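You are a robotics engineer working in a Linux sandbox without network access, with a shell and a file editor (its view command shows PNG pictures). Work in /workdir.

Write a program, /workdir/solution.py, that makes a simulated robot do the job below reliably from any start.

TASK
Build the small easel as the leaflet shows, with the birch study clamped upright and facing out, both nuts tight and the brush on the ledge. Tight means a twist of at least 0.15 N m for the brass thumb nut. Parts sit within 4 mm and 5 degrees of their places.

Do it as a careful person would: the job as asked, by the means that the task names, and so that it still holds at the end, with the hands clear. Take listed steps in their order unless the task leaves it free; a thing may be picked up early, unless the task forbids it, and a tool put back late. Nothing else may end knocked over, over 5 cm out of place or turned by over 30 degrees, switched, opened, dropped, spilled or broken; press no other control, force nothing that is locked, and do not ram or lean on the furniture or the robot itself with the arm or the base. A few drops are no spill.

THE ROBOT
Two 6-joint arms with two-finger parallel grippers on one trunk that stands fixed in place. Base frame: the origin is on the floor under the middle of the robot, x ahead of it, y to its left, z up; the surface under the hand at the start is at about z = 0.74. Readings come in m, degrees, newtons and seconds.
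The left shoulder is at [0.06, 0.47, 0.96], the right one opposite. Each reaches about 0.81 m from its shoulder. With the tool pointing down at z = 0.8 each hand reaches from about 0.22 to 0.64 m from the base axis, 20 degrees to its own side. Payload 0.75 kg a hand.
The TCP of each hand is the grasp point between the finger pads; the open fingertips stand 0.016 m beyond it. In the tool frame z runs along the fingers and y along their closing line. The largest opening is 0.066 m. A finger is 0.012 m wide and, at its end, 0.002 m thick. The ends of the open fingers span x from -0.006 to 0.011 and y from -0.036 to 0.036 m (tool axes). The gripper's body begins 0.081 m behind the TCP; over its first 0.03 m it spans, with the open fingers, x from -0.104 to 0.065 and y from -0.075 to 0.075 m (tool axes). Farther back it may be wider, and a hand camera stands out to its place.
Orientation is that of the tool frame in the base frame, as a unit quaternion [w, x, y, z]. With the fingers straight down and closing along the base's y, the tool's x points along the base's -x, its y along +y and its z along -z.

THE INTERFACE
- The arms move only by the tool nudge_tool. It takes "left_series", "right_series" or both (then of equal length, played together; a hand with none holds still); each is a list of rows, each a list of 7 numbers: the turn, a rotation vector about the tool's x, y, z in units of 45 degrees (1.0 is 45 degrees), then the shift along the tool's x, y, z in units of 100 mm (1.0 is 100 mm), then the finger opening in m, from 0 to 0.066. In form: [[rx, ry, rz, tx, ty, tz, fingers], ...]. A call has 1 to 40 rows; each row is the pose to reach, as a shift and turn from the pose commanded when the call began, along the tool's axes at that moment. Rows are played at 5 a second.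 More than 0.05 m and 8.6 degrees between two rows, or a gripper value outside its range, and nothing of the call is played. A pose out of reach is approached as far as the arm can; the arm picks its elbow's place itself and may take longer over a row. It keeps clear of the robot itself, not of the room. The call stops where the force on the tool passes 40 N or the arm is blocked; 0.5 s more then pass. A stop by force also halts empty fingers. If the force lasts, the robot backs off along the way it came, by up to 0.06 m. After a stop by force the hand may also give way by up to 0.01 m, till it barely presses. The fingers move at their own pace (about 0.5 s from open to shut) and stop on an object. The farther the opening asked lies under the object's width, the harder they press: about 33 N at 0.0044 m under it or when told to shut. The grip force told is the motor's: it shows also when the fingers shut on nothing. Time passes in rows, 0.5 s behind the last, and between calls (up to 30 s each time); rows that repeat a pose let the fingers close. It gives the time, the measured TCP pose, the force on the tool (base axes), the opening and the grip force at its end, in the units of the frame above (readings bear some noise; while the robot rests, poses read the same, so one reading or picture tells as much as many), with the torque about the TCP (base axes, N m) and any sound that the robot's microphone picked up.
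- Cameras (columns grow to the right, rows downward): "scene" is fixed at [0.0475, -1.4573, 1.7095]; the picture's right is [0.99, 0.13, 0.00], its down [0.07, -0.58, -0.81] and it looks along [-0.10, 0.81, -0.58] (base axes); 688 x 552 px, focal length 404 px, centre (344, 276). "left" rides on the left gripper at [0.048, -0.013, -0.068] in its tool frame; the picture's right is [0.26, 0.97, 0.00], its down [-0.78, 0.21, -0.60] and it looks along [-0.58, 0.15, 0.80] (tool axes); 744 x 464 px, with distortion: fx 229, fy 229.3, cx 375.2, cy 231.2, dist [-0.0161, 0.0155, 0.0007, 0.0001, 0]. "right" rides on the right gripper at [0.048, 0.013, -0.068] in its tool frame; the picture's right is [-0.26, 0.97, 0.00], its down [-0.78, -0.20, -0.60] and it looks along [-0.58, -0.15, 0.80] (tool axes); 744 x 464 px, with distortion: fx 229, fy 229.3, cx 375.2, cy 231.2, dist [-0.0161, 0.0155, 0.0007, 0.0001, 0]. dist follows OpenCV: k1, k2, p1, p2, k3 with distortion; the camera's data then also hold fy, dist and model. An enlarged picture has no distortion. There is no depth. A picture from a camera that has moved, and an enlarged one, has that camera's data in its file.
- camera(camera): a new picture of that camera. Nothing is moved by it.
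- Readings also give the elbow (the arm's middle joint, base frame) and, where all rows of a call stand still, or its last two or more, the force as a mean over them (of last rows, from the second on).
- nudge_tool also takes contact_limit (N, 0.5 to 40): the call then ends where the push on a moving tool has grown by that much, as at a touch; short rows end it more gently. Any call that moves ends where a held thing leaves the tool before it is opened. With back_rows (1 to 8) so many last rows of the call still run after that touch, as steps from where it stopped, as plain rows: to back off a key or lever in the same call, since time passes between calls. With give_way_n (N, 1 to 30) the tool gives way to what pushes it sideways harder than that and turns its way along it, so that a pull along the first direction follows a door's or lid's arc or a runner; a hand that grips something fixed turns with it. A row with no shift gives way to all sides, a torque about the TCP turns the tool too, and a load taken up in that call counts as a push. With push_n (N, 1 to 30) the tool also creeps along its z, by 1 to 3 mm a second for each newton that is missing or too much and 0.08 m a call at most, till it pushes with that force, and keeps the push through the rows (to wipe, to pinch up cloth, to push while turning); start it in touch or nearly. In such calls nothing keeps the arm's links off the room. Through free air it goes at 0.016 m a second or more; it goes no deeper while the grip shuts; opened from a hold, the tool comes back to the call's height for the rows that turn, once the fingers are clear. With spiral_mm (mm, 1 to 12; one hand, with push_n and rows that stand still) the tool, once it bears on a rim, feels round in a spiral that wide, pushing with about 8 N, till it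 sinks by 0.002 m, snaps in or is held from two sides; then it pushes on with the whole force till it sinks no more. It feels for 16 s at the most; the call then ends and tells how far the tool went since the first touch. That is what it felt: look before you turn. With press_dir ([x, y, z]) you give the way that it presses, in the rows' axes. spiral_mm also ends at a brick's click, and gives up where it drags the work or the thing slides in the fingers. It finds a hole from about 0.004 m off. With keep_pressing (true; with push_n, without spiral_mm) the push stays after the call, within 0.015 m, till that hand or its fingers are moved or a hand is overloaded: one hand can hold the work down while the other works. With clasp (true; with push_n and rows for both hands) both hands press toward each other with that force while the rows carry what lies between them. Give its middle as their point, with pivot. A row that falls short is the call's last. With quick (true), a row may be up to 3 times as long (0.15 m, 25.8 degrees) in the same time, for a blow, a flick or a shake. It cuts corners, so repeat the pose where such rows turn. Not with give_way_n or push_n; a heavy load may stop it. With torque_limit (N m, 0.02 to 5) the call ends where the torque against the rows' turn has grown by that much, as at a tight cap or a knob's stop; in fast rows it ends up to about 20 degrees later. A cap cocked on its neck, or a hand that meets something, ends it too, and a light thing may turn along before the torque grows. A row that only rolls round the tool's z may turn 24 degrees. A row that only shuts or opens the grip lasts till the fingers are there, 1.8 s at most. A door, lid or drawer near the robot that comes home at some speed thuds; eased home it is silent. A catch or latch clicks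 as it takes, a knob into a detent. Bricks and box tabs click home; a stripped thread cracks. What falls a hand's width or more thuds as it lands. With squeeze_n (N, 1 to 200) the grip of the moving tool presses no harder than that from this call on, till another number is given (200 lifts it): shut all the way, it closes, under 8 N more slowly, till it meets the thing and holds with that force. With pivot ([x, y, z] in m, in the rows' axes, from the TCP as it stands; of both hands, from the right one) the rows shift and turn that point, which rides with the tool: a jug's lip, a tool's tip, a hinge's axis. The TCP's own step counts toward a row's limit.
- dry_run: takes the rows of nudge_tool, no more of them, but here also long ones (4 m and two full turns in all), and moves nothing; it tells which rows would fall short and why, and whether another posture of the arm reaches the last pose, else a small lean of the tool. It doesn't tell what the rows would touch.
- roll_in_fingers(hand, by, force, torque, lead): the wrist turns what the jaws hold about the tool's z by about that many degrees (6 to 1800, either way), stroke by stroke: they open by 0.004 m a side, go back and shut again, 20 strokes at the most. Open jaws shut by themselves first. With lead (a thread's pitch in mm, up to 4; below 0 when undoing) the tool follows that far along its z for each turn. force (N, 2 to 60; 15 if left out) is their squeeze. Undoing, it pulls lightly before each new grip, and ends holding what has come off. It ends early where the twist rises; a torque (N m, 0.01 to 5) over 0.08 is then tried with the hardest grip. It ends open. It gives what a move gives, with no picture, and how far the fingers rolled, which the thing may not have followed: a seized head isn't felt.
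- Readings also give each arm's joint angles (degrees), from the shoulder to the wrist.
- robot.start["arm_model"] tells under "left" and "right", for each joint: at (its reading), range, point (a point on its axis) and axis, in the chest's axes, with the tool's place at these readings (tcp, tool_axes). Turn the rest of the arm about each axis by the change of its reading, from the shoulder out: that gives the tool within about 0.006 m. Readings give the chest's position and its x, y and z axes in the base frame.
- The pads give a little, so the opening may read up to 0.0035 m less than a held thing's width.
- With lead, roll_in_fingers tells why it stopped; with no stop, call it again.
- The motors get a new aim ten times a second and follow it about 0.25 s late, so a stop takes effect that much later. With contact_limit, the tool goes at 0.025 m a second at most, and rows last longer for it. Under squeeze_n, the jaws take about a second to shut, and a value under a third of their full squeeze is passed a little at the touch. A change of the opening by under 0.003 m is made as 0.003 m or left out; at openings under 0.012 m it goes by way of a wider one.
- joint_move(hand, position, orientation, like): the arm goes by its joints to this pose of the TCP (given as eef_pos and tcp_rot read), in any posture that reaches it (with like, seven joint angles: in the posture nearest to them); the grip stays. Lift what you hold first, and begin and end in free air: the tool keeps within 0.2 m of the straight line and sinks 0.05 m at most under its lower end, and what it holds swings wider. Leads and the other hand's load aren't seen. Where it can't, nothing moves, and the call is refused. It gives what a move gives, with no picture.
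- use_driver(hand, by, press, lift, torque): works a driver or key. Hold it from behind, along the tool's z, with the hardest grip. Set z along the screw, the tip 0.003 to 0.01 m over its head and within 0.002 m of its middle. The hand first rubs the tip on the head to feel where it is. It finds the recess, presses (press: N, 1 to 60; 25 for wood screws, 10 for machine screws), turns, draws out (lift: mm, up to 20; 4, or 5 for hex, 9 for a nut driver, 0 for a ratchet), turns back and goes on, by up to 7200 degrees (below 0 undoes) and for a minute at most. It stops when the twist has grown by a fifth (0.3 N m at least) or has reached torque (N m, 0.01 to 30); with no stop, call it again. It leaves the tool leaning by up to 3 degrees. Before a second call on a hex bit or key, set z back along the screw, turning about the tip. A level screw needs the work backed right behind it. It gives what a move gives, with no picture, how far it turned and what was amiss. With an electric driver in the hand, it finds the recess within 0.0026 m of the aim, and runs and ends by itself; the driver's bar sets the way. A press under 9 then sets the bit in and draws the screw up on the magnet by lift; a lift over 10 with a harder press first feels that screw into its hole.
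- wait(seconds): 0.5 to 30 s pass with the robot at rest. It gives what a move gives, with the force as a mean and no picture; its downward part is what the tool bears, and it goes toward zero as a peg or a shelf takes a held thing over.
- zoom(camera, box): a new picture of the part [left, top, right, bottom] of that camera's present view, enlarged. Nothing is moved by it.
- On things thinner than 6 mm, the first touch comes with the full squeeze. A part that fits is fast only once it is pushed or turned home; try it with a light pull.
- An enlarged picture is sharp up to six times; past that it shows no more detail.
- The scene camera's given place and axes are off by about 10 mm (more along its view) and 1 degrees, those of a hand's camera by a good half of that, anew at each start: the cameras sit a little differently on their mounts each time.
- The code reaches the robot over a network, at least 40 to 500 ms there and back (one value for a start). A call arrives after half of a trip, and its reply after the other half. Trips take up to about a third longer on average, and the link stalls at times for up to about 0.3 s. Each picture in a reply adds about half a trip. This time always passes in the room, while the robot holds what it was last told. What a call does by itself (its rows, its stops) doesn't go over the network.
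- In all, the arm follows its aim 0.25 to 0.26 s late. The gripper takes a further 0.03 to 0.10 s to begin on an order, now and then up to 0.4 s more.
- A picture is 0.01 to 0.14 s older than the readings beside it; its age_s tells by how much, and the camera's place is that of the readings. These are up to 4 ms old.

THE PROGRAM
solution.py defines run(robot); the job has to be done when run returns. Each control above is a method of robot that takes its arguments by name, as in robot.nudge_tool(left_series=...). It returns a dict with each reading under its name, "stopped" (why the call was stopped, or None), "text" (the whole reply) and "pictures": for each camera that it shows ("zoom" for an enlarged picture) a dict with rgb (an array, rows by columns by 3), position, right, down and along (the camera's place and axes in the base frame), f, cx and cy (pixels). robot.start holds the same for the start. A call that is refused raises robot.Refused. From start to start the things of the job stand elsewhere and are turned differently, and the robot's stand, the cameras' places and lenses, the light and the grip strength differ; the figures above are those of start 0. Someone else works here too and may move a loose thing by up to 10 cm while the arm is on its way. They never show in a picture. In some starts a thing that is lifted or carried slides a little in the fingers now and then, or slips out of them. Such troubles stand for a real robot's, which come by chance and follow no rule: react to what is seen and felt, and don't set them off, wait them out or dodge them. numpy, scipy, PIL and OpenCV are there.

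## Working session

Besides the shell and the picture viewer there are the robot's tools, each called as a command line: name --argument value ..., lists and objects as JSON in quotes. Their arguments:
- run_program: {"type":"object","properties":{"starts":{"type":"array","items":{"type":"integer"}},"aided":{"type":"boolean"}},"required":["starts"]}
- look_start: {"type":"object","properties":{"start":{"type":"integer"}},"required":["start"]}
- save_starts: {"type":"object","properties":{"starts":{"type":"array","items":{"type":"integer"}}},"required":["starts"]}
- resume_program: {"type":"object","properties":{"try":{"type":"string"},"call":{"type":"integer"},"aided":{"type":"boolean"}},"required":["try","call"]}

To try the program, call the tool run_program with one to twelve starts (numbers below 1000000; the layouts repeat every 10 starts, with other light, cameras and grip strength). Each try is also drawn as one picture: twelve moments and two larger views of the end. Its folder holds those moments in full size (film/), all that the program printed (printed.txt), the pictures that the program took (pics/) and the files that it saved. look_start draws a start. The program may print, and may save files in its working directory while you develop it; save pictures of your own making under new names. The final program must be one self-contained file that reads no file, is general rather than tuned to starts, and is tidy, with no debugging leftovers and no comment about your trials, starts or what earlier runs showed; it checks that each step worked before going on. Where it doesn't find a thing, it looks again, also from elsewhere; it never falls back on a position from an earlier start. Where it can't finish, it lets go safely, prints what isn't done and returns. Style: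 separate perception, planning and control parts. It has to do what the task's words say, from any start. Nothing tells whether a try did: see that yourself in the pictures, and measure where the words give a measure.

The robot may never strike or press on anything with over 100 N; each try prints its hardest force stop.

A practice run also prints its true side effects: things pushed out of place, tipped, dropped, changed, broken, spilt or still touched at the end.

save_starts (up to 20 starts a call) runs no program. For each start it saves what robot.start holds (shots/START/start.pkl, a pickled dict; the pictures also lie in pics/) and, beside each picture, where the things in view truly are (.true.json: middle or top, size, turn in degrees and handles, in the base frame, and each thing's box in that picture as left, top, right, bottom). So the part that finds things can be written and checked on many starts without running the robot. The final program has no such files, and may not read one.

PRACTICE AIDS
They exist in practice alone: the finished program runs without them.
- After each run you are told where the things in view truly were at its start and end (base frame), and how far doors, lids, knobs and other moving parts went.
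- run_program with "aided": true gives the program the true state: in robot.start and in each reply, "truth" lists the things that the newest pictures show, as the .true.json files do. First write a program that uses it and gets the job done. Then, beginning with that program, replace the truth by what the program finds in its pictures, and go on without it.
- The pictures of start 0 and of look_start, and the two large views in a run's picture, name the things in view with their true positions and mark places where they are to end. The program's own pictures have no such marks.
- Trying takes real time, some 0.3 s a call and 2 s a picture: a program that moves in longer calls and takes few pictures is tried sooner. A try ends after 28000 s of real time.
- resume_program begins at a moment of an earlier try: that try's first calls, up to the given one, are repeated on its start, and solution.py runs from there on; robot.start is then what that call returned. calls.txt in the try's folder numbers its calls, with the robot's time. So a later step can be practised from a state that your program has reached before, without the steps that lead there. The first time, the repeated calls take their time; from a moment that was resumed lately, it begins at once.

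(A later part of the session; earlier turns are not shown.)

```bash
cd /workdir; cat src/j_grasps.py src/k_planner.py
```

```text
# ============================================================================
# PLANNING 2: where each part goes, and the ways to hold it
# ============================================================================

# seats: poses in the sockets' axes. gates: the heights over its seat at which the part meets a hole or a post.
# tips: where along its y it does so. leeway: how far off they may be. drop: the height at which it is let go.
# alike: moves from the seat that will do as well. mass: in kilograms.
Fitting = collections.namedtuple("Fitting", "seats gates tips leeway drop alike mass")
HALF_TURNS, BOTH_POSTS = [np.eye(4), rz(180)], (POST_GAP, -POST_GAP)
ALONG_GROOVE = [shift(y=y) for y in (0, -0.04, -0.05, -0.06, -0.07)]
FITTINGS_OF = {
    "upright": Fitting([shift(0, y, -SOCKET_DEPTH) for y in BOTH_POSTS], [SOCKET_DEPTH], [0], 0.002, 0, HALF_TURNS, 0.04),
    "ledge": Fitting([np.eye(4)], [0.201, 0.175], BOTH_POSTS, 0.0028, 0, [np.eye(4)], 0.11),
    "mast": Fitting([shift(z=-SOCKET_DEPTH)], [SOCKET_DEPTH + 0.0135], [0], 0.0028, 0, HALF_TURNS, 0.05),
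    "study": Fitting([shift(-0.0148, 0, 0.0135)], [0.007], (0.06, -0.02), 0.0016, 0, ALONG_GROOVE, 0.16),
    "clamp": Fitting([shift(z=0.1385)], [0.0815], [0], 0.0028, 0, HALF_TURNS, 0.035),
    "rail": Fitting([shift(z=0.175)], [0.045, 0.026], BOTH_POSTS, 0.0018, 0, HALF_TURNS, 0.045),
    "nut": Fitting([shift(0, y, 0.189) for y in BOTH_POSTS], [0.005], [0], 0.0014, 0.007, [rz(a) for a in range(0, 360, 15)], 0.05),
    "brush": Fitting([shift(-0.0305, 0, 0.0189)], [0.008], BOTH_POSTS, 0.003, 0.016, [ry(a) for a in range(0, 360, 10)], 0.01),
}
STAND_OFF, LIFT, HOVER = 0.05, 0.055, 0.025
NUT_PINCH = PINCH * [0.5, 1, 1]


def opening_for(width):
    return np.minimum(width + np.where(width < 0.011, 0.008, 0.013), FULLY_OPEN)


class Grasps:
    """Poses of the tool in a part's axes, the part's width between the fingers, and a cost for each."""

    def __init__(self, poses, widths, costs):
        self.poses, self.widths, self.costs = np.array(poses), np.array(widths), np.array(costs)
        self.openings = opening_for(self.widths)

    def __len__(self):
        return len(self.poses)

    def __getitem__(self, index):
        index = np.atleast_1d(index)
        return Grasps(self.poses[index], self.widths[index], self.costs[index])

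    def best(self, costs, count):
        """The cheapest, at these further costs."""
        total = self.costs + costs
        order = np.argsort(total, kind="stable")[:min(count, np.isfinite(total).sum())]
        return Grasps(self.poses[order], self.widths[order], total[order])

    def varied(self, count):
        """The indices of the first few that differ clearly from one another."""
        points, free, chosen = apply_each(self.poses, PINCH), np.ones(len(self), bool), []
        while free.any() and len(chosen) < count:
            chosen.append(free.argmax())
            alike = np.einsum("nij,ij->nj", self.poses[:, :3, 1:3], self.poses[chosen[-1], :3, 1:3]).min(axis=1) > 0.8
            free &= ~alike | (np.linalg.norm(points - points[chosen[-1]], axis=1) > 0.015)
        return chosen

    def twists(self, part, places):
        """For each grasp and place, the torque in N m with which the part's weight tries to swing it between the fingers."""
        levers = np.cross(self.poses[:, :3, 1], SHAPES[part].centre - apply_each(self.poses, PINCH))
        return np.abs(levers @ places[:, 2, :3].T) * 9.8 * FITTINGS_OF[part].mass


def pinches(closing, width, points, step=15, cost=0.0, skews=(0,), pinch=PINCH):
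    """Grasps from all round a closing line, either way up. Width and points are in millimetres."""
    across = unit(np.cross(closing, EX if abs(closing[2]) > 0.9 else EZ))
    first = pose(np.c_[across, closing, np.cross(across, closing)], (0, 0, 0))
    return [(shift(*np.array(point) / 1000) @ first @ ry(angle) @ rx(slant) @ flip @ shift(*-pinch), width / 1000, cost + (slant / 9) ** 2)
            for point in points for angle in np.arange(0, 360, step) for slant in skews for flip in HALF_TURNS]


def grasp_table(part):
    if part in ("upright", "mast"):
        points = [(0, 0, z) for z in range(45, 200 if part == "upright" else 240, 20)]
        return pinches(EX, 16, points) + pinches(EY, 18, points)
    if part == "ledge":
        return (pinches(EX, 58, [(-13.85, y, 7.5) for y in (0, 35, -35, 70, -70, 90, -90, 96, -96)], 7.5)
                + pinches(EZ, 20.5, [(-30, 0, 10.25)], cost=1) + pinches(EZ, 13.5, [(6, 35, 6.75), (6, -35, 6.75)], cost=1))
    if part == "study":
        points = [(0, y, z) for y in (-83.5, 83.5) for z in (45, 63, 90)] + [(0, y, z) for y in (0, -15, -30, -45) for z in (70, 95, 112)]
        return pinches(EX, 12, points, 10, skews=(0, 5, -5, 10, -10))
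    if part == "clamp":
        return pinches(EY, 50, [(0, 0, 9)], 7.5) + pinches(EX, 56, [(0, 0, 9)], 7.5, cost=0.3)
    if part == "rail":
        return (pinches(EX, 30, [(0, y, 7.5) for y in (0, 25, -25, 50, -50, 78, -78)], 10)
                + pinches(EZ, 14, [(0, 35, 7), (0, -35, 7)], cost=1))
    if part == "nut":
        return [grasp for a in range(0, 180, 10) for deeper, cost in ((0.0027, 0), (0.0003, 0.25))
                for grasp in pinches(rz(a)[:3, 0], 1000 * NUT_WIDTH, [(0, 0, 10.7)], 7.5, cost, pinch=NUT_PINCH - deeper * EZ)]
    if part == "brush":
        return [grasp for a in range(0, 180, 30) for grasp in pinches(ry(a)[:3, 0], 10.6, [(0, 0, 0)], pinch=PINCH - 0.0015 * EZ)]
    return [(tool, width, 8 * abs(x) / 1000 + tool[2, 2] ** 2)
            for x in range(-72, 50, 12) for tool, width, _ in pinches(EY, 24, [(x, -107, 13), (x, 107, 13)], 10)]


@functools.lru_cache(maxsize=None)
def grasps_of(part):
    """The grasps in which the open hand clears the part. Those near its middle are the cheapest."""
    grasps, itself = Grasps(*zip(*grasp_table(part))), Obstacles([(SHAPES[part], np.eye(4))])
    gaps = [itself.hand_gaps(side, grasps.poses @ shift(z=-back), grasps.openings, 0.003) for side, back in zip(SIDES, (0, 0.025))]
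    twists = np.linalg.norm(grasps.twists(part, np.array([np.eye(4), rx(90), ry(90)])), axis=1) if part in FITTINGS_OF else 0
    return grasps.best(np.where(np.min(gaps, axis=0) > 0.001, twists / 0.1, np.inf), len(grasps))


def off_axis(grasps):
    """A cost for how far grasps are from holding a nut straight from above, so that the tool's roll turns it."""
    tilts = np.degrees(np.arccos(np.clip(-grasps.poses[:, 2, 2], -1, 1)))
    return np.where((tilts < 8) & (np.linalg.norm(grasps.poses[:, :2, 3], axis=1) < 0.005), (tilts / 5) ** 2, np.inf)


def lines_of(places, grasps, lift):
    """For each place and grasp the tool's poses: from the top of the lift down to the grasp, and back from it."""
    tools = places[None, :, None] @ grasps.poses[:, None, None]
    count = 1 + int(np.ceil(np.linalg.norm(lift) / 0.025))
    raised = np.array([shift(*lift * share) for share in np.linspace(1, 0, count)]) @ tools
    backed = tools @ np.array([shift(z=-STAND_OFF * share) for share in (0.5, 1)])
    return np.concatenate([raised, backed], axis=2)


# ============================================================================
# PLANNING 3: the next step that brings a part nearer to its seat, and where to watch from
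# ============================================================================

# action: "seat", "hand over" or "lay". place: the part's pose at the end of it. grasp: that of the other hand.
Step = collections.namedtuple("Step", "action cost place grasp")
RESTING = {side: np.array([shift(x, sign * y, z) @ ry(180) for x, y, z in ((0.3, 0.43, 1.06), (0.3, 0.55, 1.1), (0.38, 0.45, 1.13))])
           for side, sign in zip(SIDES, (1, -1))}


class Planner:
    def __init__(self, tracker):
        self.tracker, self.rng = tracker, np.random.default_rng(0)
        self.setbacks = collections.Counter()

    def scenery(self, without=()):
        """The bodies of the room and of all parts that no hand holds."""
        tracker = self.tracker
        bodies = [(ROBOT_AND_TABLE, tracker.place("trunk"))]
        if tracker.knows("board"):
            bodies.append((BEYOND_BOARD, tracker.place("board")))
        free = [name for name in tracker.parts() if name not in without and tracker.parent[name] not in SIDES]
        return bodies + [(shape_of(name), tracker.place(name)) for name in free]

    def arm(self, side, angles=None):
        """The bodies of an arm and of what it holds."""
        tracker = self.tracker
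        bodies = arm_bodies(tracker.linkage(side), side, tracker.angles(side) if angles is None else angles, tracker.opening[side])
        return bodies + [(shape_of(name), bodies[-1][1] @ tracker.local[name]) for name in tracker.children(side)]

    def space(self, side, bodies):
        """The room for an arm with what it holds."""
        name = self.tracker.held(side)
        return Space(self.tracker.linkage(side), side, bodies, name and (shape_of(name), self.tracker.local[name]))

    def stand_off(self, side, tool, opening):
        """How far back along the fingers from a pose of the tool the hand is clear of things, or as clear as it gets."""
        backs, space = STAND_OFF + 0.015 * np.arange(6), self.space(side, self.scenery() + self.arm(OTHER[side]))
        postures = space.linkage.solve(np.array([tool @ shift(z=-back) for back in backs]))
        gaps, within = np.full(len(backs), -FAR), np.isfinite(postures).all(axis=1)
        if not within[0]:
            return STAND_OFF / 2
        gaps[within] = space.gaps(postures[within], opening)
        usable = np.minimum.accumulate(gaps) > min(gaps[0] - 0.002, 0.004)
        return backs[np.where(usable, np.minimum(gaps, PATH_GAP + 0.004) - 0.05 * backs, -1).argmax()]

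    def route(self, side, goal, gap=-0.002):
        space, opening = self.space(side, self.scenery() + self.arm(OTHER[side])), self.tracker.opening[side]
        return space.route(self.tracker.angles(side), goal, opening, self.rng) if space.gaps(goal[None], opening)[0] > gap else None

    def costs(self, side, name, grasps, places, lift=EZ * LIFT, without=()):
        """For each grasp and place, the cost of taking the part from there or of setting it down.
        In the grasp that it is held in, or when no other way was found, the fingers may just touch something."""
        if not len(grasps) or not len(places):
            return np.full((len(grasps), max(1, len(places))), np.inf)
        lines = lines_of(np.array(places), grasps, lift)
        space = Space(self.tracker.linkage(side), side, self.scenery((name, *without)))
        gap = -0.001 if self.setbacks["no way"] or len(grasps) == 1 and self.tracker.parent[name] == side else WORK_GAP
        cost = space.cost_along(lines.reshape(-1, *lines.shape[2:]), np.repeat(grasps.openings, len(places)), gap)
        return cost.reshape(len(grasps), len(places)) + ((grasps.twists(kind(name), np.array(places)) / 0.08) ** 2 if lift.any() else 0)

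    # ---- seats

    def easel(self):
        return self.tracker.place("base") @ SOCKETS

    def seats(self, name):
        """The poses in the room, all alike, of the first seat for this kind of part that is still free."""
        tracker, fitting = self.tracker, FITTINGS_OF[kind(name)]
        taken = [tracker.place(other)[:3, 3] for other in tracker.children("base") if kind(other) == kind(name) and other != name]
        seats = [self.easel() @ seat for seat in fitting.seats]
        seat = next(seat for seat in seats if all(np.linalg.norm(seat[:3, 3] - spot) > 0.03 for spot in taken))
        return seat @ np.array(fitting.alike)

    def way_up(self, name):
        """The way from a seat, for each unit of height. The brush comes in at a slant, as it rolls off the lower finger."""
        return self.easel()[:3, :3] @ (EZ - 0.4 * EX * (name == "brush"))

    def over_seat(self, name, seat, height):
        """The pose at a height over a seat (in the base's axes), with the part's holes round the posts as they really stand."""
        tracker = self.tracker
        place, holes, crossings = shift(*self.way_up(name) * height) @ tracker.place("base") @ seat, [], []
        for post in self.posts(name, seat):
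            relative = inv(place) @ tracker.place(post)
            crossings.append(relative[:2, 3] - relative[:2, 2] * relative[2, 3] / relative[2, 2])
            holes.append((0, POST_GAP * round(crossings[-1][1] / POST_GAP)))
        if not holes:
            return place
        holes, misses = np.array(holes), np.array(crossings) - holes
        yaw = -(holes[:, 1] @ misses[:, 0]) / (holes[:, 1] @ holes[:, 1] + 1e-9)
        return place @ shift(*misses.mean(axis=0)) @ rz(np.degrees(yaw))

    def offsets(self, name, seat):
        """Where a part's tips are from their way down to a seat, and how high above it, in the sockets' axes."""
        tips, axes = np.outer(FITTINGS_OF[kind(name)].tips, EY), self.easel()[:3, :3]
        now = apply(self.tracker.place(name), tips)
        height = ((now - apply(self.over_seat(name, seat, 0), tips)) @ axes)[:, 2].mean()
        return (now - apply(self.over_seat(name, seat, height), tips)) @ axes + height * EZ

    def progress(self, name):
        """Tells whether a part is "seated", has "entered" its way down and stuck, or is "loose"."""
        place, fitting = self.tracker.place(name), FITTINGS_OF[kind(name)]
        seat = min(self.seats(name), key=lambda seat: np.dot(apart(seat, place), (1000, 1)))
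        offsets, turned = self.offsets(name, inv(self.tracker.place("base")) @ seat), apart(seat, place)[1]
        aside, height = np.abs(offsets[:, :2]).max(), offsets[:, 2].max()
        if aside < 0.004 and height < 0.0035 + fitting.drop * (kind(name) == "nut") and turned < 7:
            return "seated"
        return "entered" if aside < 0.008 and height < fitting.gates[0] + 0.003 and turned < 15 else "loose"

    def approach(self, name):
        """From where a part comes to its seat, as a shift in the room."""
        fitting = FITTINGS_OF[kind(name)]
        aside = self.easel()[:3, :3] @ (-0.03, 0, 0.01) * (name == "study")
        return shift(*aside + self.way_up(name) * (fitting.gates[0] + fitting.drop + HOVER))

    def posts(self, name, seat):
        """The posts that guide a part to its seat (in the base's axes)."""
        tracker, wanted = self.tracker, {"ledge": "upright", "rail": "upright", "nut": "upright", "clamp": "mast"}.get(kind(name))
        posts = [post for post in tracker.children("base") if kind(post) == wanted]
        return [post for post in posts if kind(name) != "nut" or abs(tracker.local[post][1, 3] - seat[1, 3]) < 0.03]

    def seating_costs(self, side, name, grasps):
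        fitting = FITTINGS_OF[kind(name)]
        drop = self.way_up(name) * fitting.drop
        extra = off_axis(grasps) if kind(name) == "nut" else np.zeros(len(grasps))
        costs, usable = extra[:, None] + 10 * np.abs(np.array(fitting.alike)[:, 1, 3]), np.isfinite(extra)
        costs[usable] += self.costs(side, name, grasps[usable], shift(*drop) @ self.seats(name), self.approach(name)[:3, 3] - drop)
< truncated lines 247-287 >
...(places[:, None, None] @ wanted.poses[:, None] @ backs)
        costs = wanted.costs + strain(theirs).max(axis=2) + strain(own).max(axis=1)[:, None]
        costs += np.nan_to_num(self.way(other, theirs[:, :, 0]) + self.way(side, own[:, :1]))
        scenery = self.scenery((name,))
        for flat in np.argsort(costs, axis=None)[:60]:
            at, index = np.unravel_index(flat, costs.shape)
            if not np.isfinite(costs[at, index]):
                break
            arms = {side: (own[at], grasp.openings[0]), other: (theirs[at, index], wanted.openings[index])}
            gaps = [Obstacles(scenery).gaps_of(shape_of(name), places[at:at + 1])[0] - 0.02]
            for arm, (angles, opening) in arms.items():
                facing = arm_bodies(tracker.linkage(OTHER[arm]), OTHER[arm], arms[OTHER[arm]][0][0], arms[OTHER[arm]][1])
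                load = shape_of(name), inv(grasp.poses[0] if arm == side else wanted.poses[index])
                gaps.append(Space(tracker.linkage(arm), arm, facing).gaps(angles, opening).min() - 0.007)
                gaps.append(Space(tracker.linkage(arm), arm, scenery, load).gaps(angles, opening).min() - PATH_GAP)
            if min(gaps) > 0:
                return Step("hand over", grasp.costs[0] + costs[at, index], places[at], wanted[index])
        return none

    def way(self, side, angles):
        """A small cost for the way that an arm has to go."""
        return 0.3 * np.abs(angles - self.tracker.angles(side)) @ LEVERS

    def spots(self, name, way, count=1500):
        """Free poses on the board at which the part could be laid."""
        board, shape = self.tracker.place("board"), shape_of(name)
        if name == "study":
            return board @ HOLDER[None]
        points = apply(board, np.c_[self.rng.uniform(-BOARD_HALF, BOARD_HALF, (count, 2)), np.zeros(count)])
        yaws = poses(spin(2, self.rng.uniform(0, 360, count)), points * [1, 1, 0])
        places = yaws @ laid(name, way)
        corners = np.einsum("nij,cj->nci", (inv(board) @ places)[:, :2], np.c_[shape.corners.reshape(-1, 3), np.ones(8 * len(shape.corners))])
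        places = places[np.all(np.abs(corners) < BOARD_HALF - 0.012, axis=(1, 2))]
        others = [body for body in self.scenery((name, "board")) if body[0] is not ROBOT_AND_TABLE] + [(FITTINGS, board)]
        return places[Obstacles(others).gaps_of(shape, places, 0.025) > 0.018]

    def lay_for(self, side, name, grasps, takers, spots):
        """Laying the part on one of some spots, from which an arm can take it in one of its grasps (takers)."""
        later = np.full(len(spots), np.inf)
        for arm, wanted in takers.items():
            if len(wanted):
                later = np.minimum(later, (self.costs(arm, name, wanted, spots) + wanted.costs[:, None]).min(axis=0))
        alike = np.array([move for move in FITTINGS_OF[kind(name)].alike if not move[:3, 3].any()])
        if not np.isfinite(later).any():
            return 0, Step("lay", np.inf, None, None)
        slants = ((spots[0] @ alike)[:, 2, :3] @ grasps.poses[:, :3, 2].T).min(axis=0)
        tried = np.argsort(grasps.costs + 10 * np.maximum(slants + 0.7, 0))[:80 if len(alike) < 3 else 12]
        good = np.argsort(later)[:min(120, 12000 // (len(tried) * len(alike)), np.isfinite(later).sum())]
        places = (spots[good, None] @ alike).reshape(-1, 4, 4)
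        costs = self.costs(side, name, grasps[tried], places) + grasps.costs[tried, None] + np.repeat(later[good], len(alike))
        index, spot = np.unravel_index(costs.argmin(), costs.shape)
        return tried[index], Step("lay", costs[index, spot], places[spot], None)

    def lay(self, side, name, grasps, finals):
        takers = {arm: wanted[self.spread_out(wanted, 24)] for arm, wanted in finals.items()}
        return self.lay_for(side, name, grasps, takers, self.spots(name, WAYS_TO_LIE[kind(name)][0])[:400])

    def spread_out(self, grasps, count):
        return self.rng.permutation(min(len(grasps), 4 * count))[:count]

    def lay_aside(self, side, name, grasps, finals, allowed=None):
        """Laying the part the usual way up where the other arm, or failing that this one, gets at it easily."""
        spots = self.spots(name, WAYS_TO_LIE[kind(name)][0])
        spots = spots[:400][allowed(spots[:400])] if allowed and len(spots) else spots[:200]
        sample = self.from_above(name, laid(name, WAYS_TO_LIE[kind(name)][0]))
        takers = {OTHER[side]: sample, side: Grasps(sample.poses, sample.widths, sample.costs + (0.5 if allowed else 3))}
        return self.lay_for(side, name, grasps, takers, spots)

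    def lay_over(self, side, name, grasps, finals):
        """Laying the part another way up, from which an arm can take it so as to lay it the usual way."""
        usual, *others = WAYS_TO_LIE[kind(name)]
        takers = dict.fromkeys(SIDES, self.from_above(name, laid(name, usual), 150))
        options = [self.lay_for(side, name, grasps, takers, self.spots(name, way)[:100]) for way in others]
        return min(options, key=lambda option: option[1].cost, default=(0, Step("lay", np.inf, None, None)))

    def hand_back(self, side, name, grasps, finals):
        """Handing the part over so that it can be laid down, for a fresh start."""
        grasps_above = self.from_above(name, laid(name, WAYS_TO_LIE[kind(name)][0]), 400)
        return self.hand_over(side, name, grasps, {OTHER[side]: grasps_above.best(self.rng.uniform(0, 1, len(grasps_above)), 400)})

    def ways_down(self):
        """The kinds of step that bring a part back onto the board."""
        return self.lay_aside, self.hand_back, self.lay_over

    def choose(self, name, options, steps=None):
        """The simplest kind of step that is open to some arm in one of its grasps (options), at the least cost."""
        finals, best = self.final_grasps(name), None
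        for extra, step_with in enumerate(steps or (self.seat, self.hand_over, self.lay, *self.ways_down())):
            if best and (best[0] < extra + 1.5 or extra > 2):
                break
            for side, grasps in options.items():
                if len(grasps):
                    index, step = step_with(side, name, grasps, finals)
                    cost = step.cost + extra + 1.2 * self.setbacks[step.action]
                    if cost < (best[0] if best else np.inf):
                        best = cost, side, grasps[index], step
        return best and best[1:]

    def first_step(self, name, steps=None):
        """The arm and the grasp that should take up a part, with the Step to follow; or None."""
        grasps, place = grasps_of(kind(name)), self.tracker.place(name)
        whim = self.rng.uniform(0, self.setbacks["pick up"], len(grasps))
        return self.choose(name, {side: grasps.best(self.costs(side, name, grasps, [place])[:, 0] + whim, 400) for side in SIDES}, steps)

    def next_step(self, name, steps=None):
        """The same for a part that is held."""
        side = self.tracker.parent[name]
        grasp = Grasps([inv(self.tracker.local[name])], [self.tracker.opening[side]], [0.0])
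        return self.choose(name, {side: grasp}, steps)

    # ---- dragging

    def nut_costs(self, bases):
        """For each pose of the base, the strain of the arm that can best turn both nuts from above."""
        tools = np.array([[SOCKETS @ seat @ shift(z=height) @ rz(roll) @ ry(180) for seat in FITTINGS_OF["nut"].seats
                           for height in (0.01, 0.055)] for roll in (0, 180)])
        strains = [strain(self.tracker.linkage(side).solve(bases[:, None, None] @ tools)) for side in SIDES]
        return np.maximum(2 * np.min(strains, axis=(0, 2)).max(axis=1), 0.2)

    def lane(self, home, goal_costs):
        """Poses along which the easel can be dragged over the board to the best goal. All have the heading of home."""
        tracker, step = self.tracker, 0.006
        cells = np.stack(np.meshgrid(np.arange(-22, 6), np.arange(-44, 45)), axis=-1).reshape(-1, 2)
        places = home @ poses(np.tile(np.eye(3), (len(cells), 1, 1)), np.c_[cells * step, np.zeros(len(cells))])
        pads = np.array([apply_each(inv(tracker.place("board")) @ places, np.r_[pad, 0]) for pad in rectangle(0, 0, 0.07, 0.116)])
        inside = (BOARD_HALF - np.abs(pads[..., :2])).min(axis=(0, 2))
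        loose = [(shape_of(name), tracker.place(name)) for name in tracker.children("room") if name not in ("base", "board")]
        gaps = Obstacles(loose + [(FITTINGS, tracker.place("board"))]).gaps_of(SHAPES["base"], places)
        prices = 1 + (0.015 / np.maximum(np.minimum(gaps, inside), 0.001)) ** 2
        pairs = cKDTree(cells).query_pairs(2.3, output_type="ndarray")
        lengths = np.linalg.norm(np.diff(cells[pairs], axis=1)[:, 0], axis=1) * step * prices[pairs].mean(axis=1)
        start = np.linalg.norm(places[:, :3, 3] - tracker.place("base")[:3, 3], axis=1).argmin()
        ways, before = dijkstra(coo_matrix((lengths, pairs.T), (len(cells),) * 2), False, start, return_predecessors=True)
        costs = 3 * ways + goal_costs(places) + 0.1 * prices
        chain = [costs.argmin() if np.isfinite(costs.min()) else start]
        while chain[-1] != start:
            chain.append(before[chain[-1]])
        return places[chain[::-1]]

    def foresee(self):
        """A planner for the time when the finished frame has been dragged to where its nuts are turned; and the lane to there."""
        tracker = copy.deepcopy(self.tracker)
        later, home = Planner(tracker), tracker.place("base")
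        for name in FRAME:
            tracker.add(name, "base", inv(home) @ later.seats(name)[0], np.zeros((6, 6)))
        lane = later.lane(home, later.nut_costs)
        tracker.local["base"] = lane[-1]
        return later, lane

    def from_above(self, name, place, count=60):
        """A sample of the grasps that come from above on a part that lies so."""
        every = grasps_of(kind(name))
        steep = every[(place @ every.poses)[:, 2, 2] < -0.6]
        return steep[self.rng.permutation(len(steep))[:count]]

    def handy(self, name, places):
        """For some poses of a part that lie the same way up, whether an arm gets at it easily."""
        grasps = self.from_above(name, places[0])
        return np.min([self.costs(side, name, grasps, places).min(axis=0) for side in SIDES], axis=0) < 0.5

    def grasp_along(self, name, places):
        """The arm and the grasp that can drag a part through the most of some poses, and through how many; or None."""
        every, riders, options = grasps_of(kind(name)), self.tracker.children(name), []
        for side in SIDES:
            whim = self.rng.uniform(0, self.setbacks["drag"], len(every))
            grasps = every.best(self.costs(side, name, every, [self.tracker.place(name)], np.zeros(3))[:, 0] + whim, 3000 // len(places))
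            costs = np.maximum.accumulate(self.costs(side, name, grasps, places, np.zeros(3), riders), axis=1) + grasps.costs[:, None]
            costs += np.linspace(6, 0, len(places)) - 1.5 * (np.arange(len(places)) == len(places) - 1)
            if np.isfinite(costs).any():
                index, last = np.unravel_index(costs.argmin(), costs.shape)
                options.append((costs[index, last], side, grasps[index], last + 1))
        return min(options, key=lambda option: option[0])[1:] if options else None

    # ---- views

    def cameras(self, side, foci, distances, elevations, pitches, count=1500):
        """Camera poses within reach that have a focus so far above the picture's middle; their postures and costs."""
        rng, mount = self.rng, self.tracker.local[side + " camera"]
        around = spin(2, rng.uniform(0, 360, count)) @ spin(1, 90 + rng.uniform(*elevations, count))
        turns = around @ spin(2, rng.uniform(0, 360, count)) @ spin(0, -rng.uniform(*pitches, count))
        cameras = poses(turns, rng.choice(foci, count) - around[:, :, 2] * rng.uniform(*distances, (count, 1)))
        angles = self.tracker.linkage(side).solve(cameras @ inv(mount))
        within = np.isfinite(angles).all(axis=1)
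        return cameras[within], angles[within], strain(angles[within]) + self.way(side, angles[within])

    def free_among(self, side, angles, costs, bodies, count):
        """The indices of the cheapest postures that keep clear of some bodies."""
        order = np.argsort(costs)[:4 * count]
        return order[self.space(side, bodies).gaps(angles[order], self.tracker.opening[side]) > PATH_GAP + 0.006][:count]

    def overview(self, side, points, wants, shown):
        """High postures, the best first, that show most of some points by how much each is wanted; and that amount.
        shown tells for points in the camera's axes whether they are in its open view."""
        cameras, angles, costs = self.cameras(side, points[wants > 0.2 * wants.max()], (0.25, 0.46), (50, 90), (0, 35), 2500)
        local = np.einsum("npi,nij->npj", points - cameras[:, None, :3, 3], cameras[:, :3, :3])
        sharpness = ramp((cameras[:, 2, 3, None] - BOARD_TOP) / (local ** 2).sum(axis=2), 0.8, 2.2)
        gains = (shown(local) * sharpness) @ wants * (cameras[:, 2, 3] > BOARD_TOP + 0.24) / (1 + 0.3 * costs)
        best = self.free_among(side, angles, -gains, self.scenery(), 5)
        return angles[best], gains[best].max(initial=0)

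    def view(self, side, focus, subjects, distances=(0.12, 0.32), elevations=(5, 80), busy=(), used=()):
        """Postures, the best first, from which a camera sees the edges of some bodies (subjects) near the focus.
        They keep clear of the busy bodies, and differ from the camera positions already used."""
        bodies = self.scenery() + self.arm(OTHER[side])
        cameras, angles, costs = self.cameras(side, [focus], distances, elevations, (20, 33))
        best = self.free_among(side, angles, costs, bodies + list(busy), 70)
        cameras, angles, costs = cameras[best], angles[best], costs[best]
        solids = [solid for shape, place in bodies[2:] for solid in shape.solids_at(place)]
        for k, eye in enumerate(cameras[:, :3, 3]):
            costs[k] += 6 * np.linalg.norm(eye - focus) + sum(max(0, 2 - angle_between(eye - focus, old - focus) / 25) for old in used)
            moved = [(np.c_[planes[:, :3], planes[:, 3] - planes[:, :3] @ eye], centre - eye, radius) for planes, centre, radius in solids]
            for shape, place in subjects:
                points, _, _, seen = shape.contour(apply(inv(place), eye))
                points = apply(place, points)
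                near = np.argsort(np.linalg.norm(points - focus, axis=1))[:400:4]
                lengths = np.linalg.norm(np.cross(unit(points[near] - eye), shape.direction[near] @ place[:3, :3].T), axis=1)
                costs[k] -= 1.5 * np.log((lengths * (seen[near] & ~hidden(points[near] - eye, moved))).mean() + 0.02)
        return angles[np.argsort(costs)]
```

```bash
cd /workdir; sed -n 120,172p src/k_planner.py; cat src/m_arm.py
```

```text
        return [post for post in posts if kind(name) != "nut" or abs(tracker.local[post][1, 3] - seat[1, 3]) < 0.03]

    def seating_costs(self, side, name, grasps):
        fitting = FITTINGS_OF[kind(name)]
        drop = self.way_up(name) * fitting.drop
        extra = off_axis(grasps) if kind(name) == "nut" else np.zeros(len(grasps))
        costs, usable = extra[:, None] + 10 * np.abs(np.array(fitting.alike)[:, 1, 3]), np.isfinite(extra)
        costs[usable] += self.costs(side, name, grasps[usable], shift(*drop) @ self.seats(name), self.approach(name)[:3, 3] - drop)
        return costs

    def final_grasps(self, name):
        """For each arm the best grasps in which it can seat the part."""
        grasps = grasps_of(kind(name))
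        return {side: grasps.best(self.seating_costs(side, name, grasps).min(axis=1), 400) for side in SIDES}

    # ---- steps with a part in the hand: each gives, for the best of some grasps, its index and the Step

    def seat(self, side, name, grasps, finals):
        costs = self.seating_costs(side, name, grasps) + grasps.costs[:, None]
        index, seat = np.unravel_index(costs.argmin(), costs.shape)
        return index, Step("seat", costs[index, seat], self.seats(name)[seat], None)

    def hand_over(self, side, name, grasps, finals):
        best = 0, Step("hand over", np.inf, None, None)
        for rank, index in enumerate(grasps.varied(30)):
            if grasps.costs[index] < best[1].cost - 0.5 and (rank < 14 or best[1].place is None):
                step = self.meeting(side, name, grasps[index], finals[OTHER[side]])
                best = min(best, (index, step), key=lambda entry: entry[1].cost)
        return best

    def meeting(self, side, name, grasp, wanted):
        """A pose in the air at which the other hand can take the part in one of the wanted grasps."""
        tracker, other, none = self.tracker, OTHER[side], Step("hand over", np.inf, None, None)
        if not len(wanted):
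            return none
        backs = np.array([shift(z=-back) for back in (0, STAND_OFF / 2, STAND_OFF)])
        giving = grasp.poses[0] @ backs
        giver = Obstacles([(shape, tool) for tool in giving for shape in (HANDS[side], finger_blocks(round(1000 * grasp.openings[0])))])
        gaps = np.min([giver.hand_gaps(other, wanted.poses @ back, wanted.openings, 0.025) for back in backs], axis=0)
        wanted = wanted.best(np.where(gaps > 0.008, 0.01 / np.maximum(gaps, 0.008) - 0.3, np.inf), 24)
        if not len(wanted):
            return none
        turns = Rotation.random(2500, random_state=self.rng).as_matrix()
        middles = self.rng.uniform((0.28, -0.16, 0.93), (0.52, 0.16, 1.18), (len(turns), 3))
        places = poses(turns, middles - turns @ shape_of(name).centre)
        own = tracker.linkage(side).solve(places[:, None] @ giving)
        free = np.isfinite(own).all(axis=(1, 2))
        places, own = places[free], own[free]
        theirs = tracker.linkage(other).solve(places[:, None, None] @ wanted.poses[:, None] @ backs)
        costs = wanted.costs + strain(theirs).max(axis=2) + strain(own).max(axis=1)[:, None]
        costs += np.nan_to_num(self.way(other, theirs[:, :, 0]) + self.way(side, own[:, :1]))
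        scenery = self.scenery((name,))
        for flat in np.argsort(costs, axis=None)[:60]:
# ============================================================================
# CONTROL 1: bringing a soft arm to where it is wanted
# ============================================================================

JOINT_SIGNS = {"left": np.array([-1, 1, 1, -1, 1, -1]), "right": np.ones(6)}
STIFFNESS = np.array([2, 4.2, 3.9, 1.4, 2, 0.2])
FAST, SLOW, CREEP = 0.033, 0.012, 0.004


class Trouble(Exception):
    """A step did not work."""


class Lag:
    """By how much each joint's command must lead its reading: the joint sags under the arm's
    weight, and friction holds it back. Three gains of each joint are learnt as the arm moves."""

    SAG = np.array([0, 0.152, 0.14, 0.75, 0.42, 0])
    PLAY, PLAY_UNDER_LOAD = np.array([0.3, 0.2, 0.15, 0.12, 0.07, 0.27]), np.array([0, 0.065, 0.075, 0.08, 0, 0])
    NOISE = np.array([0.06, 0.13, 0.22, 0.17, 0.16, 0.2])
    USUAL, DOUBT = np.array([0.0, 1.0, 1.0]), np.array([0.05, 0.1, 0.2])

    def __init__(self):
        self.gains = np.tile(self.USUAL, (6, 1))
        self.covariance = np.tile(np.diag(self.DOUBT) ** 2, (6, 1, 1))

    def terms(self, weight, direction):
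        return np.c_[np.ones(6), -self.SAG * weight, direction * (self.PLAY + self.PLAY_UNDER_LOAD * np.abs(weight))]

    def expected(self, weight, direction):
        return (self.terms(weight, direction) * self.gains).sum(axis=1)

    def learn(self, weight, direction, lag, way):
        """Takes the lag that was left at the end of a free move, over which the joints went some way."""
        terms = self.terms(weight, direction)
        miss = np.clip(lag - self.expected(weight, direction), -2 * self.NOISE, 2 * self.NOISE)
        for k in np.flatnonzero(np.abs(way) > 0.2):
            covariance = self.covariance[k] + np.diag(0.1 * self.DOUBT) ** 2
            gain = covariance @ terms[k] / (terms[k] @ covariance @ terms[k] + self.NOISE[k] ** 2)
            self.gains[k] = np.clip(self.gains[k] + gain * miss[k], self.USUAL - 3 * self.DOUBT, self.USUAL + 3 * self.DOUBT)
            self.covariance[k] = covariance - np.outer(gain, terms[k] @ covariance)


def read_pose(reply, side):
    return pose(Rotation.from_quat(np.roll(reply[side + "_tcp_rot"], -1)).as_matrix(), reply[side + "_eef_pos"])


def nominal_linkage(chest, side):
    return Linkage(shift(*np.round(chest, 3)) @ SHOULDERS[side])


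def read_angles(reply, side):
    """The joint readings, made finer by the reading of the TCP."""
    linkage = nominal_linkage(reply["chest position"], side)
    angles = np.array(reply[side + "_joint angles"])[[0, 1, 3, 4, 5, 6]] * JOINT_SIGNS[side]
    slope, miss = linkage.jacobian(angles), to_twist(inv(linkage.tool(angles)) @ read_pose(reply, side))
    weighted = slope.T @ np.linalg.inv(spread(0.06, 0.05))
    return angles + np.degrees(np.linalg.solve(weighted @ slope + np.eye(6) / np.radians(0.04) ** 2, weighted @ miss))


def paced(path, pace):
    """Postures along a path, one for each row. They begin gently, keep to the pace and end slowly."""
    tools, steps = ARM.tool(path), np.abs(np.diff(path, axis=0))
    lengths = np.array([max(far, turned * FAST / 6.6) for far, turned in map(apart, tools, tools[1:])])
    along = np.r_[0, np.cumsum(np.maximum(lengths, steps.max(axis=1) * FAST / 10) + 1e-9)]
    fine = np.linspace(0, along[-1], 400)
    speed = np.interp(fine, along, np.broadcast_to(pace, len(path)))
    speed = np.minimum.reduce([speed, 0.005 + 0.8 * fine, 0.0015 + 0.65 * (along[-1] - fine)])
    rows = np.r_[0, np.cumsum(np.diff(fine) / speed[1:])]
    marks = np.interp(np.linspace(0, rows[-1], 1 + int(np.ceil(rows[-1])))[1:], rows, fine)
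    return np.array([np.interp(marks, along, joint) for joint in path.T]).T


class Arm:
    """Poses and postures given to an arm are true ones, as the tracker knows them."""

    def __init__(self, robot, tracker, side):
        self.robot, self.tracker, self.side, self.lag, self.partner = robot, tracker, side, Lag(), None
        self.nominal, self.direction, self.fingers = nominal_linkage(robot.start["chest position"], side), np.zeros(6), FULLY_OPEN
        self.read(robot.start)
        self.command = read_pose(robot.start, side)

    def read(self, reply):
        self.reply = reply
        for side in SIDES:
            self.tracker.moved(side, read_angles(reply, side))
            self.tracker.opening[side] = float(np.clip(reply[side + "_width"], 0, FULLY_OPEN))

    def tool(self):
        return self.tracker.place(self.side)

    def solve(self, tools):
        return self.tracker.linkage(self.side).solve(tools @ inv(self.tracker.local[self.side]))

    def weight(self, angles):
        name = self.tracker.held(self.side)
        if name is None or kind(name) not in FITTINGS_OF:
            return ARM.weight(angles)
        return ARM.weight(angles, FITTINGS_OF[kind(name)].mass, middle_of(name, self.tracker.local[name]))

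    def anchor(self):
        """Sets the commanded pose afresh, to where the arm bears on nothing, so that it is known exactly."""
        angles, self.direction = self.tracker.readings[self.side], np.zeros(6)
        self.command = self.nominal.tool(angles + self.lag.expected(self.weight(angles), self.direction))
        turned = np.roll(Rotation.from_matrix(self.command[:3, :3]).as_quat(), 1)
        with contextlib.suppress(self.robot.Refused):
            self.read(self.robot.joint_move(hand=self.side, position=self.command[:3, 3].tolist(), orientation=turned.tolist(),
                                            like=list(self.reply[self.side + "_joint angles"])))

    def resume(self):
        """The robot has changed the commands of both arms by itself."""
        self.anchor()
        self.partner.anchor()

    def play(self, commands, **options):
        """Sends commanded poses as rows. Tells whether all of them were played."""
        rows = [self.command]
        for command in commands:
            far, turned = apart(rows[-1], command)
            count = int(np.ceil(max(far / 0.047, turned / 8.2, 0.5)))
            rows += [blend(rows[-1], command, (k + 1) / count) for k in range(count)]
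        for start in range(1, len(rows), 40):
            steps = inv(self.command) @ np.array(rows[start:start + 40])
            series = [np.r_[turn_of(step) / 45, step[:3, 3] * 10, self.fingers].tolist() for step in steps]
            self.read(self.robot.nudge_tool(**{self.side + "_series": series}, **options))
            self.command = self.command @ steps[-1]
            if self.reply["stopped"] or "out of reach" in self.reply["text"]:
                self.resume()
                return False
        return True

    def give(self, angles, force):
        """By how much the joints give way when the tool pushes with a force (room axes)."""
        return (force @ ARM.tool(angles)[:3, :3]) @ ARM.jacobian(angles)[:3] / STIFFNESS

    def follow(self, path, pace, free=True, force=np.zeros(3), **options):
        """Moves along postures, leading each joint by its lag. Unless free, the tool may touch something or push with a force."""
        start = mark = self.tracker.readings[self.side]
        aims = []
        for wanted in paced(path - self.tracker.offsets[self.side], pace):
            moving = np.abs(wanted - mark) > 0.02
            self.direction, mark = np.where(moving, np.sign(wanted - mark), self.direction), np.where(moving, wanted, mark)
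            aims.append(wanted + self.lag.expected(self.weight(wanted), self.direction) + self.give(wanted, force))
        done = self.play(self.nominal.tool(np.array(aims)), **options)
        if done and free:
            self.lag.learn(self.weight(wanted), self.direction, aims[-1] - self.tracker.readings[self.side], wanted - start)
        return done

    def line(self, target, pace=SLOW, free=True, **options):
        """Moves the tool straight to a pose."""
        far, turned = apart(self.tool(), target)
        shares = np.linspace(0, 1, 2 + int(max(far / 0.008, turned / 3)))
        path = self.solve(np.array([blend(self.tool(), target, share) for share in shares]))
        path[0] = self.tracker.angles(self.side)
        if not np.isfinite(path).all():
            raise Trouble(f"the {self.side} arm cannot reach that far")
        return self.follow(path, pace, free, **options)

    def settle(self, target, tolerance, points=(PINCH,), loose=np.zeros(3)):
        """Moves to a pose in free air, and corrects till some points of the tool are within tolerance of theirs.
        Along the loose direction they may be four times as far off. Gives how far off they are."""
        for attempt in range(5):
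            misses = apply(target, points) - apply(self.tool(), points)
            miss = np.linalg.norm(misses - 0.75 * np.outer(misses @ loose, loose), axis=1).max()
            if miss < tolerance or attempt == 4 or (attempt == 2 and miss > 0.006):
                return miss
            if not self.line(target):
                raise Trouble(f"the {self.side} arm was stopped")

    def relax(self):
        """Lets the command follow the arm, so that it presses on nothing."""
        angles, self.direction = self.tracker.readings[self.side], np.zeros(6)
        self.play([self.nominal.tool(angles + self.lag.expected(self.weight(angles), self.direction))])

    def holds(self):
        """Waits for the fingers, and tells whether they are shut on something."""
        self.read(self.robot.wait(seconds=0.6))
        return self.fingers == 0 and self.tracker.opening[self.side] > 0.003

    def grip(self, opening):
        """Opens the fingers so far, or shuts them. Gives the opening that they then have."""
        before, self.fingers = self.fingers, float(np.clip(opening, 0, FULLY_OPEN))
        if self.fingers != before:
            self.play([self.command] * 2)
        return self.tracker.opening[self.side]
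```

```bash
cd /workdir; cat src/n_skills.py src/o_seating.py
```

```text
# ============================================================================
# CONTROL 2: moving about, looking, and handling a part
# ============================================================================


class Handling:
    def __init__(self, robot):
        self.robot, self.tracker = robot, Tracker(np.round(robot.start["chest position"], 3))
        self.arms = {side: Arm(robot, self.tracker, side) for side in SIDES}
        for side in SIDES:
            self.arms[side].partner = self.arms[OTHER[side]]
        self.eyes, self.planner = Eyes(robot, self.tracker), Planner(self.tracker)

    # ---- moving about

    def drive(self, side, goals, gap=-0.002):
        """Goes to the first of some postures that has a gap round it and a free way to it. Tells whether there was one."""
        for goal in goals:
            route = np.isfinite(goal).all() and self.planner.route(side, goal, gap)
            if route:
                if not self.arms[side].follow(route[0], np.interp(route[1], (0.005, FAR), (SLOW, FAST))):
                    raise Trouble(f"the {side} arm was stopped on its way")
                return True
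        return False

    def park(self, side):
        return self.drive(side, self.arms[side].solve(RESTING[side]))

    def travel(self, side, tools):
        """Goes to the first of some poses of the tool that it can, with an idle other arm sent home if that stands in the way."""
        goals, idle = self.arms[side].solve(np.array(tools)), not self.tracker.held(OTHER[side])
        if not (self.drive(side, goals) or idle and self.park(OTHER[side]) and self.drive(side, goals)):
            raise Trouble(f"the {side} arm has no free way")

    def make_way(self, side, tools):
        """Sends the other arm home if it stands near some poses of this one."""
        postures = self.arms[side].solve(np.array(tools))
        space = self.planner.space(side, self.planner.arm(OTHER[side]))
        if space.gaps(postures[np.isfinite(postures).all(axis=1)], FULLY_OPEN).min(initial=FAR) < 0.025:
            self.park(OTHER[side])

    # ---- looking

    def watch(self, side, focus, names=(), busy=(), **options):
        """Brings a camera to where it sees the named parts near a focus, clear of some poses (busy) of the other tool."""
        subjects = [(shape_of(name), self.tracker.place(name)) for name in names]
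        postures = [self.arms[OTHER[side]].solve(tool) for tool in busy]
        bodies = [body for angles in postures if np.isfinite(angles).all() for body in self.planner.arm(OTHER[side], angles)]
        return self.drive(side, self.planner.view(side, focus, subjects, busy=bodies, **options)[:5])

    def calibrate(self, side):
        self.arms[side].anchor()
        for opening in (0.03, FULLY_OPEN):
            self.arms[side].grip(opening)
            self.eyes.calibrate(side)

    def find(self, names):
        """Looks over the board, each time where it has been seen least, till the named parts are known."""
        tracker, eyes = self.tracker, self.eyes
        grid = np.stack(np.meshgrid(*(np.arange(-half, half + 0.01, 0.025) for half in BOARD_HALF + 0.025), [0.01]), -1).reshape(-1, 3)
        wants, lookers = np.ones(len(grid)), [side for side in SIDES if not tracker.held(side)]
        for count in range(16):
            missing = [name for name in names if not tracker.knows(name)]
            if not missing:
                return
            points, views = apply(tracker.place("board") if tracker.knows("board") else IN_FRONT, grid), {}
            for side in lookers:
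                if self.arms[side].fingers < FULLY_OPEN:
                    self.arms[side].grip(FULLY_OPEN)
                views[side] = self.planner.overview(side, points, wants, functools.partial(eyes.shown, side, eyes.covered(side, own=True)))
            side = max(views, key=lambda side: views[side][1])
            if self.drive(side, views[side][0][:2]) or self.park(OTHER[side]) and self.drive(side, views[side][0]):
                wants[eyes.shown(side, eyes.covered(side), apply(inv(tracker.place(side + " camera")), points))] *= 0.15
                for hint in eyes.survey(side, missing, thorough=count > 7):
                    near = np.linalg.norm(points[:, None, :2] - hint[::5, :2], axis=2).min(axis=1) < 0.04
                    wants[near] = 30 * np.median(wants) / max(1, near.sum()) ** 0.5
        missing = [name for name in names if not tracker.knows(name)]
        if missing:
            raise Trouble("cannot find: " + ", ".join(missing))

    def sight(self, side, name):
        """Measures a part from where the camera is. Tells whether it was seen."""
        return name in self.eyes.look(side, [name], self.eyes.whole(name), [name])

    def visit(self, name):
        """Measures a part from a good viewpoint. Tells whether it was seen."""
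        middle, near = middle_of(name, self.tracker.place(name)), 0.1 + 0.3 * shape_of(name).size.max()
        sides = sorted(SIDES, key=lambda side: abs(SHOULDERS[side][1, 3] - middle[1]))
        return any(self.watch(side, middle, [name], distances=(near, 0.33), elevations=(20, 85)) and self.sight(side, name)
                   for side in sides if not self.tracker.held(side))

    def locate(self, name):
        """The same, but a part that is not there is forgotten."""
        if not self.visit(name):
            self.tracker.forget(name)
            raise Trouble(f"the {name} is not where it was")

    def check_hold(self, side, name):
        """Measures a held part, with the other hand's camera if its own does not show it."""
        other, middle = OTHER[side], middle_of(name, self.tracker.place(name))
        if not (self.sight(side, name) or self.watch(other, middle, [name], distances=(0.18, 0.33)) and self.sight(other, name)):
            raise Trouble(f"the {name} is not seen in the fingers")

    # ---- taking and letting go

    def reach_for(self, side, name, grasp):
        """Brings the open fingers round a part, measuring it on the way."""
        tracker, arm, planned, opening = self.tracker, self.arms[side], self.tracker.place(name), grasp.openings[0]
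        parent = tracker.parent[name]

        def target(back):
            return tracker.place(name) @ grasp.poses[0] @ shift(z=-back)

        def look_from(back):
            arm.settle(target(back), 0.004 if back > 0.03 else 0.002)
            if not self.sight(side, name) and parent == "room" and name != "base" and back > 0.03:
                self.locate(name)
                raise Trouble(f"the {name} does not show from the hand")
            if np.linalg.norm(apply(tracker.place(name) - planned, grasp.poses[0][:3, 3])) > (0.015 if parent == "room" else 0.03):
                raise Trouble(f"the {name} has moved")

        if parent not in SIDES:
            self.make_way(side, [target(0), target(STAND_OFF), shift(z=LIFT) @ target(0)])
        if arm.fingers > opening + 0.003:
            arm.grip(opening)
        far = max(self.planner.stand_off(side, target(0), opening), 0.08 * (parent in SIDES))
        near = min(far, STAND_OFF)
        self.travel(side, [target(far), target(near)])
        arm.grip(opening)
        if apart(arm.tool(), target(0))[0] > near + 0.02:
            look_from(far)
        look_from(near)
        arm.settle(target(near), 0.004, loose=target(0)[:3, 2])
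        look_from(0.02)
        if arm.settle(target(0.02), 0.002) > 0.005 or arm.settle(target(0), 0.0015) > 0.004:
            self.let_go(side, opening)
            raise Trouble(f"the fingers do not get round the {name}")

    def close_on(self, side, name, grasp):
        self.reach_for(side, name, grasp)
        if not -0.0045 < self.arms[side].grip(0) - grasp.widths[0] < 0.003:
            self.let_go(side, grasp.openings[0])
            raise Trouble(f"the fingers did not close on the {name}")

    def take(self, side, name, grasp):
        self.close_on(side, name, grasp)
        carry = adjoint(grasp.poses[0] @ shift(*PINCH))
        self.tracker.add(name, side, inv(grasp.poses[0]), carry @ spread((2, 0.7, 2), (2.5, 3, 1.5)) @ carry.T)

    def let_go(self, side, opening=None):
        """Opens the fingers and draws them back. What they held stays where it is."""
        tracker, arm, name = self.tracker, self.arms[side], self.tracker.held(side)
        if arm.fingers == 0:
            arm.relax()
        if name:
            tracker.attach(name, "room")
        arm.grip(opening or opening_for(tracker.opening[side]))
        arm.line(arm.tool() @ shift(z=-self.planner.stand_off(side, arm.tool(), arm.fingers)), free=False)

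    def pick_up(self, side, name, grasp):
        """Lifts a part, and sets it down again if it does not come up as it should."""
        arm = self.arms[side]
        self.take(side, name, grasp)
        below = arm.tool()
        try:
            if not arm.line(shift(z=LIFT) @ below):
                raise Trouble(f"the {name} did not come up")
            self.check_hold(side, name)
            if apart(inv(self.tracker.local[name]), grasp.poses[0])[1] > 20:
                raise Trouble(f"the {name} has swung in the fingers")
        except Trouble:
            if arm.holds():
                arm.line(below, CREEP, free=False)
                self.let_go(side)
            self.tracker.forget(name)
            raise

    def hand_over(self, side, name, step):
        self.travel(side, [step.place @ inv(self.tracker.local[name])])
        self.sight(side, name)
        self.take(OTHER[side], name, step.grasp)
        self.let_go(side)
        self.check_hold(OTHER[side], name)

    def lay(self, side, name, step):
        tracker, arm = self.tracker, self.arms[side]

        def target(height):
            return shift(z=height) @ step.place @ inv(tracker.local[name])

        self.make_way(side, [target(0), target(LIFT), target(0) @ shift(z=-STAND_OFF)])
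        self.travel(side, [target(LIFT)])
        self.eyes.look(side, ["board", name], self.eyes.whole(name, 0.1), [name])
        arm.settle(target(0.012), 0.002)
        self.sight(side, name)
        arm.line(target(-0.003), CREEP, free=False)
        self.let_go(side)
        tracker.add(name, "room", flat_near(name, tracker.place(name)), shape_of(name).spread(2, 2))
        if not self.sight(side, name):
            self.locate(name)
        self.eyes.rest(name)


# ============================================================================
# CONTROL 3: seating a part on the easel, with the other hand's camera watching
# ============================================================================


class Seating:
    """One attempt to lower a held part onto its seat."""

    def __init__(self, handling, name, place):
        self.handling, self.tracker, self.planner, self.name = handling, handling.tracker, handling.planner, name
        self.side, self.fitting = self.tracker.parent[name], FITTINGS_OF[kind(name)]
        self.arm, self.seat = handling.arms[self.side], inv(self.tracker.place("base")) @ place
        self.tips = np.outer(self.fitting.tips, EY)
        self.guides = self.planner.posts(name, self.seat) or ["ledge" if self.tracker.parent.get("ledge") == "base" else "base"]
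        self.views = []

    def place(self, height):
        return self.planner.over_seat(self.name, self.seat, height)

    def tool(self, height):
        return self.place(height) @ inv(self.tracker.local[self.name])

    def offsets(self):
        return self.planner.offsets(self.name, self.seat)

    def height(self):
        return self.offsets()[:, 2].mean()

    def astray(self):
        """How far the part is off its way down, and by how much it is turned."""
        return np.abs(self.offsets()[:, :2]).max(), apart(self.tracker.place(self.name), self.place(0))[1]

    def doubt(self):
        """How uncertain it is where the part's tips are across their way down."""
        deviations = []
        for guide in self.guides:
            covariance = self.tracker.belief(guide, self.name)[1]
            slopes = [(inv(self.planner.easel()) @ self.tracker.place(self.name))[:2, :3] @ np.c_[np.eye(3), -skew(tip)] for tip in self.tips]
            deviations.append(min(np.linalg.eigvalsh(slope @ covariance @ slope.T)[-1] for slope in slopes) ** 0.5)
        return max(deviations)

    def new_view(self, height):
        """Brings the other hand's camera to a new view of the tips at about this height."""
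        watcher, top = OTHER[self.side], self.fitting.gates[0] + self.fitting.drop + HOVER
        busy = [self.tool(level) for level in np.linspace(0, top, 2 + int(top / 0.04))] + [self.tool(0) @ shift(z=-STAND_OFF)]
        near = 0.09 + 0.8 * np.ptp(self.fitting.tips)
        self.handling.watch(watcher, self.place(height)[:3, 3], [self.name] + self.guides, busy, distances=(near, 0.32), used=self.views)
        self.views.append(self.tracker.place(watcher + " camera")[:3, 3])

    def inspect(self, touched=(), wide=False):
        """Measures the part and what guides it with both cameras. Tells whether the part was seen."""
        eyes, names, touched = self.handling.eyes, self.guides + [self.name], set(touched)
        margin = np.array(list(itertools.product((-1, 1), repeat=3))) * (0.07 if wide else 0.04)
        around = (apply(self.tracker.place(self.name), self.tips)[:, None] + margin).reshape(-1, 3)
        seen = eyes.look(self.side, names, np.vstack([eyes.whole(self.name), around]), touched)
        seen |= eyes.look(OTHER[self.side], names, np.vstack([eyes.whole(self.name), around]) if wide else around, touched - seen)
        return self.name in seen

    def line_up(self, height):
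        """Holds the part in free air right over its way down."""
        for attempt in range(7):
            tips, leeway = apply(self.tracker.local[self.name], np.vstack([self.tips, 0.05 * EZ])), self.fitting.leeway * (1 + 0.1 * attempt)
            self.arm.settle(self.tool(height), 0.35 * leeway, tips, self.planner.easel()[:3, 2])
            if not self.inspect() or self.doubt() > 0.45 * leeway:
                self.new_view(height)
            elif self.astray()[0] + 1.2 * self.doubt() < leeway and self.astray()[1] < 1.2 + 0.2 * attempt:
                return
        raise Trouble(f"the {self.name} cannot be lined up")

    def lower(self, height):
        """Lowers the part, which may rub. Tells whether it got there."""
        self.arm.line(self.tool(height), CREEP if self.height() - height < 0.03 else SLOW, free=False)
        self.inspect(["base", self.name, *self.guides])
        return self.height() < max(height, self.fitting.drop) + 0.0025

    def levels(self):
        """The heights at which to stop and look on the way down."""
        marks = [gate - 0.008 for gate in self.fitting.gates if gate > 0.015] + [self.fitting.drop - 0.003]
        levels = marks[:1]
        for upper, lower in zip(marks, marks[1:]):
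            levels += list(np.linspace(upper, lower, 2 + int((upper - lower) / 0.035))[1:])
        return levels

    def run(self):
        first = self.fitting.gates[0] + self.fitting.drop
        self.handling.make_way(self.side, [self.tool(0), self.tool(first + HOVER), self.tool(0) @ shift(z=-STAND_OFF)])
        if self.planner.progress(self.name) == "loose":
            self.handling.travel(self.side, [self.planner.approach(self.name) @ self.tool(0)])
        self.new_view(first)
        self.inspect([self.name], wide=True)
        for _ in range(3):
            self.line_up(first + 0.005)
            if all(self.lower(level) or self.lower(level) for level in self.levels()):
                return
            self.arm.line(self.tool(first + 0.012), free=False)
            self.new_view(first)
            self.inspect([self.name], wide=True)
        raise Trouble(f"the {self.name} does not go down")
```

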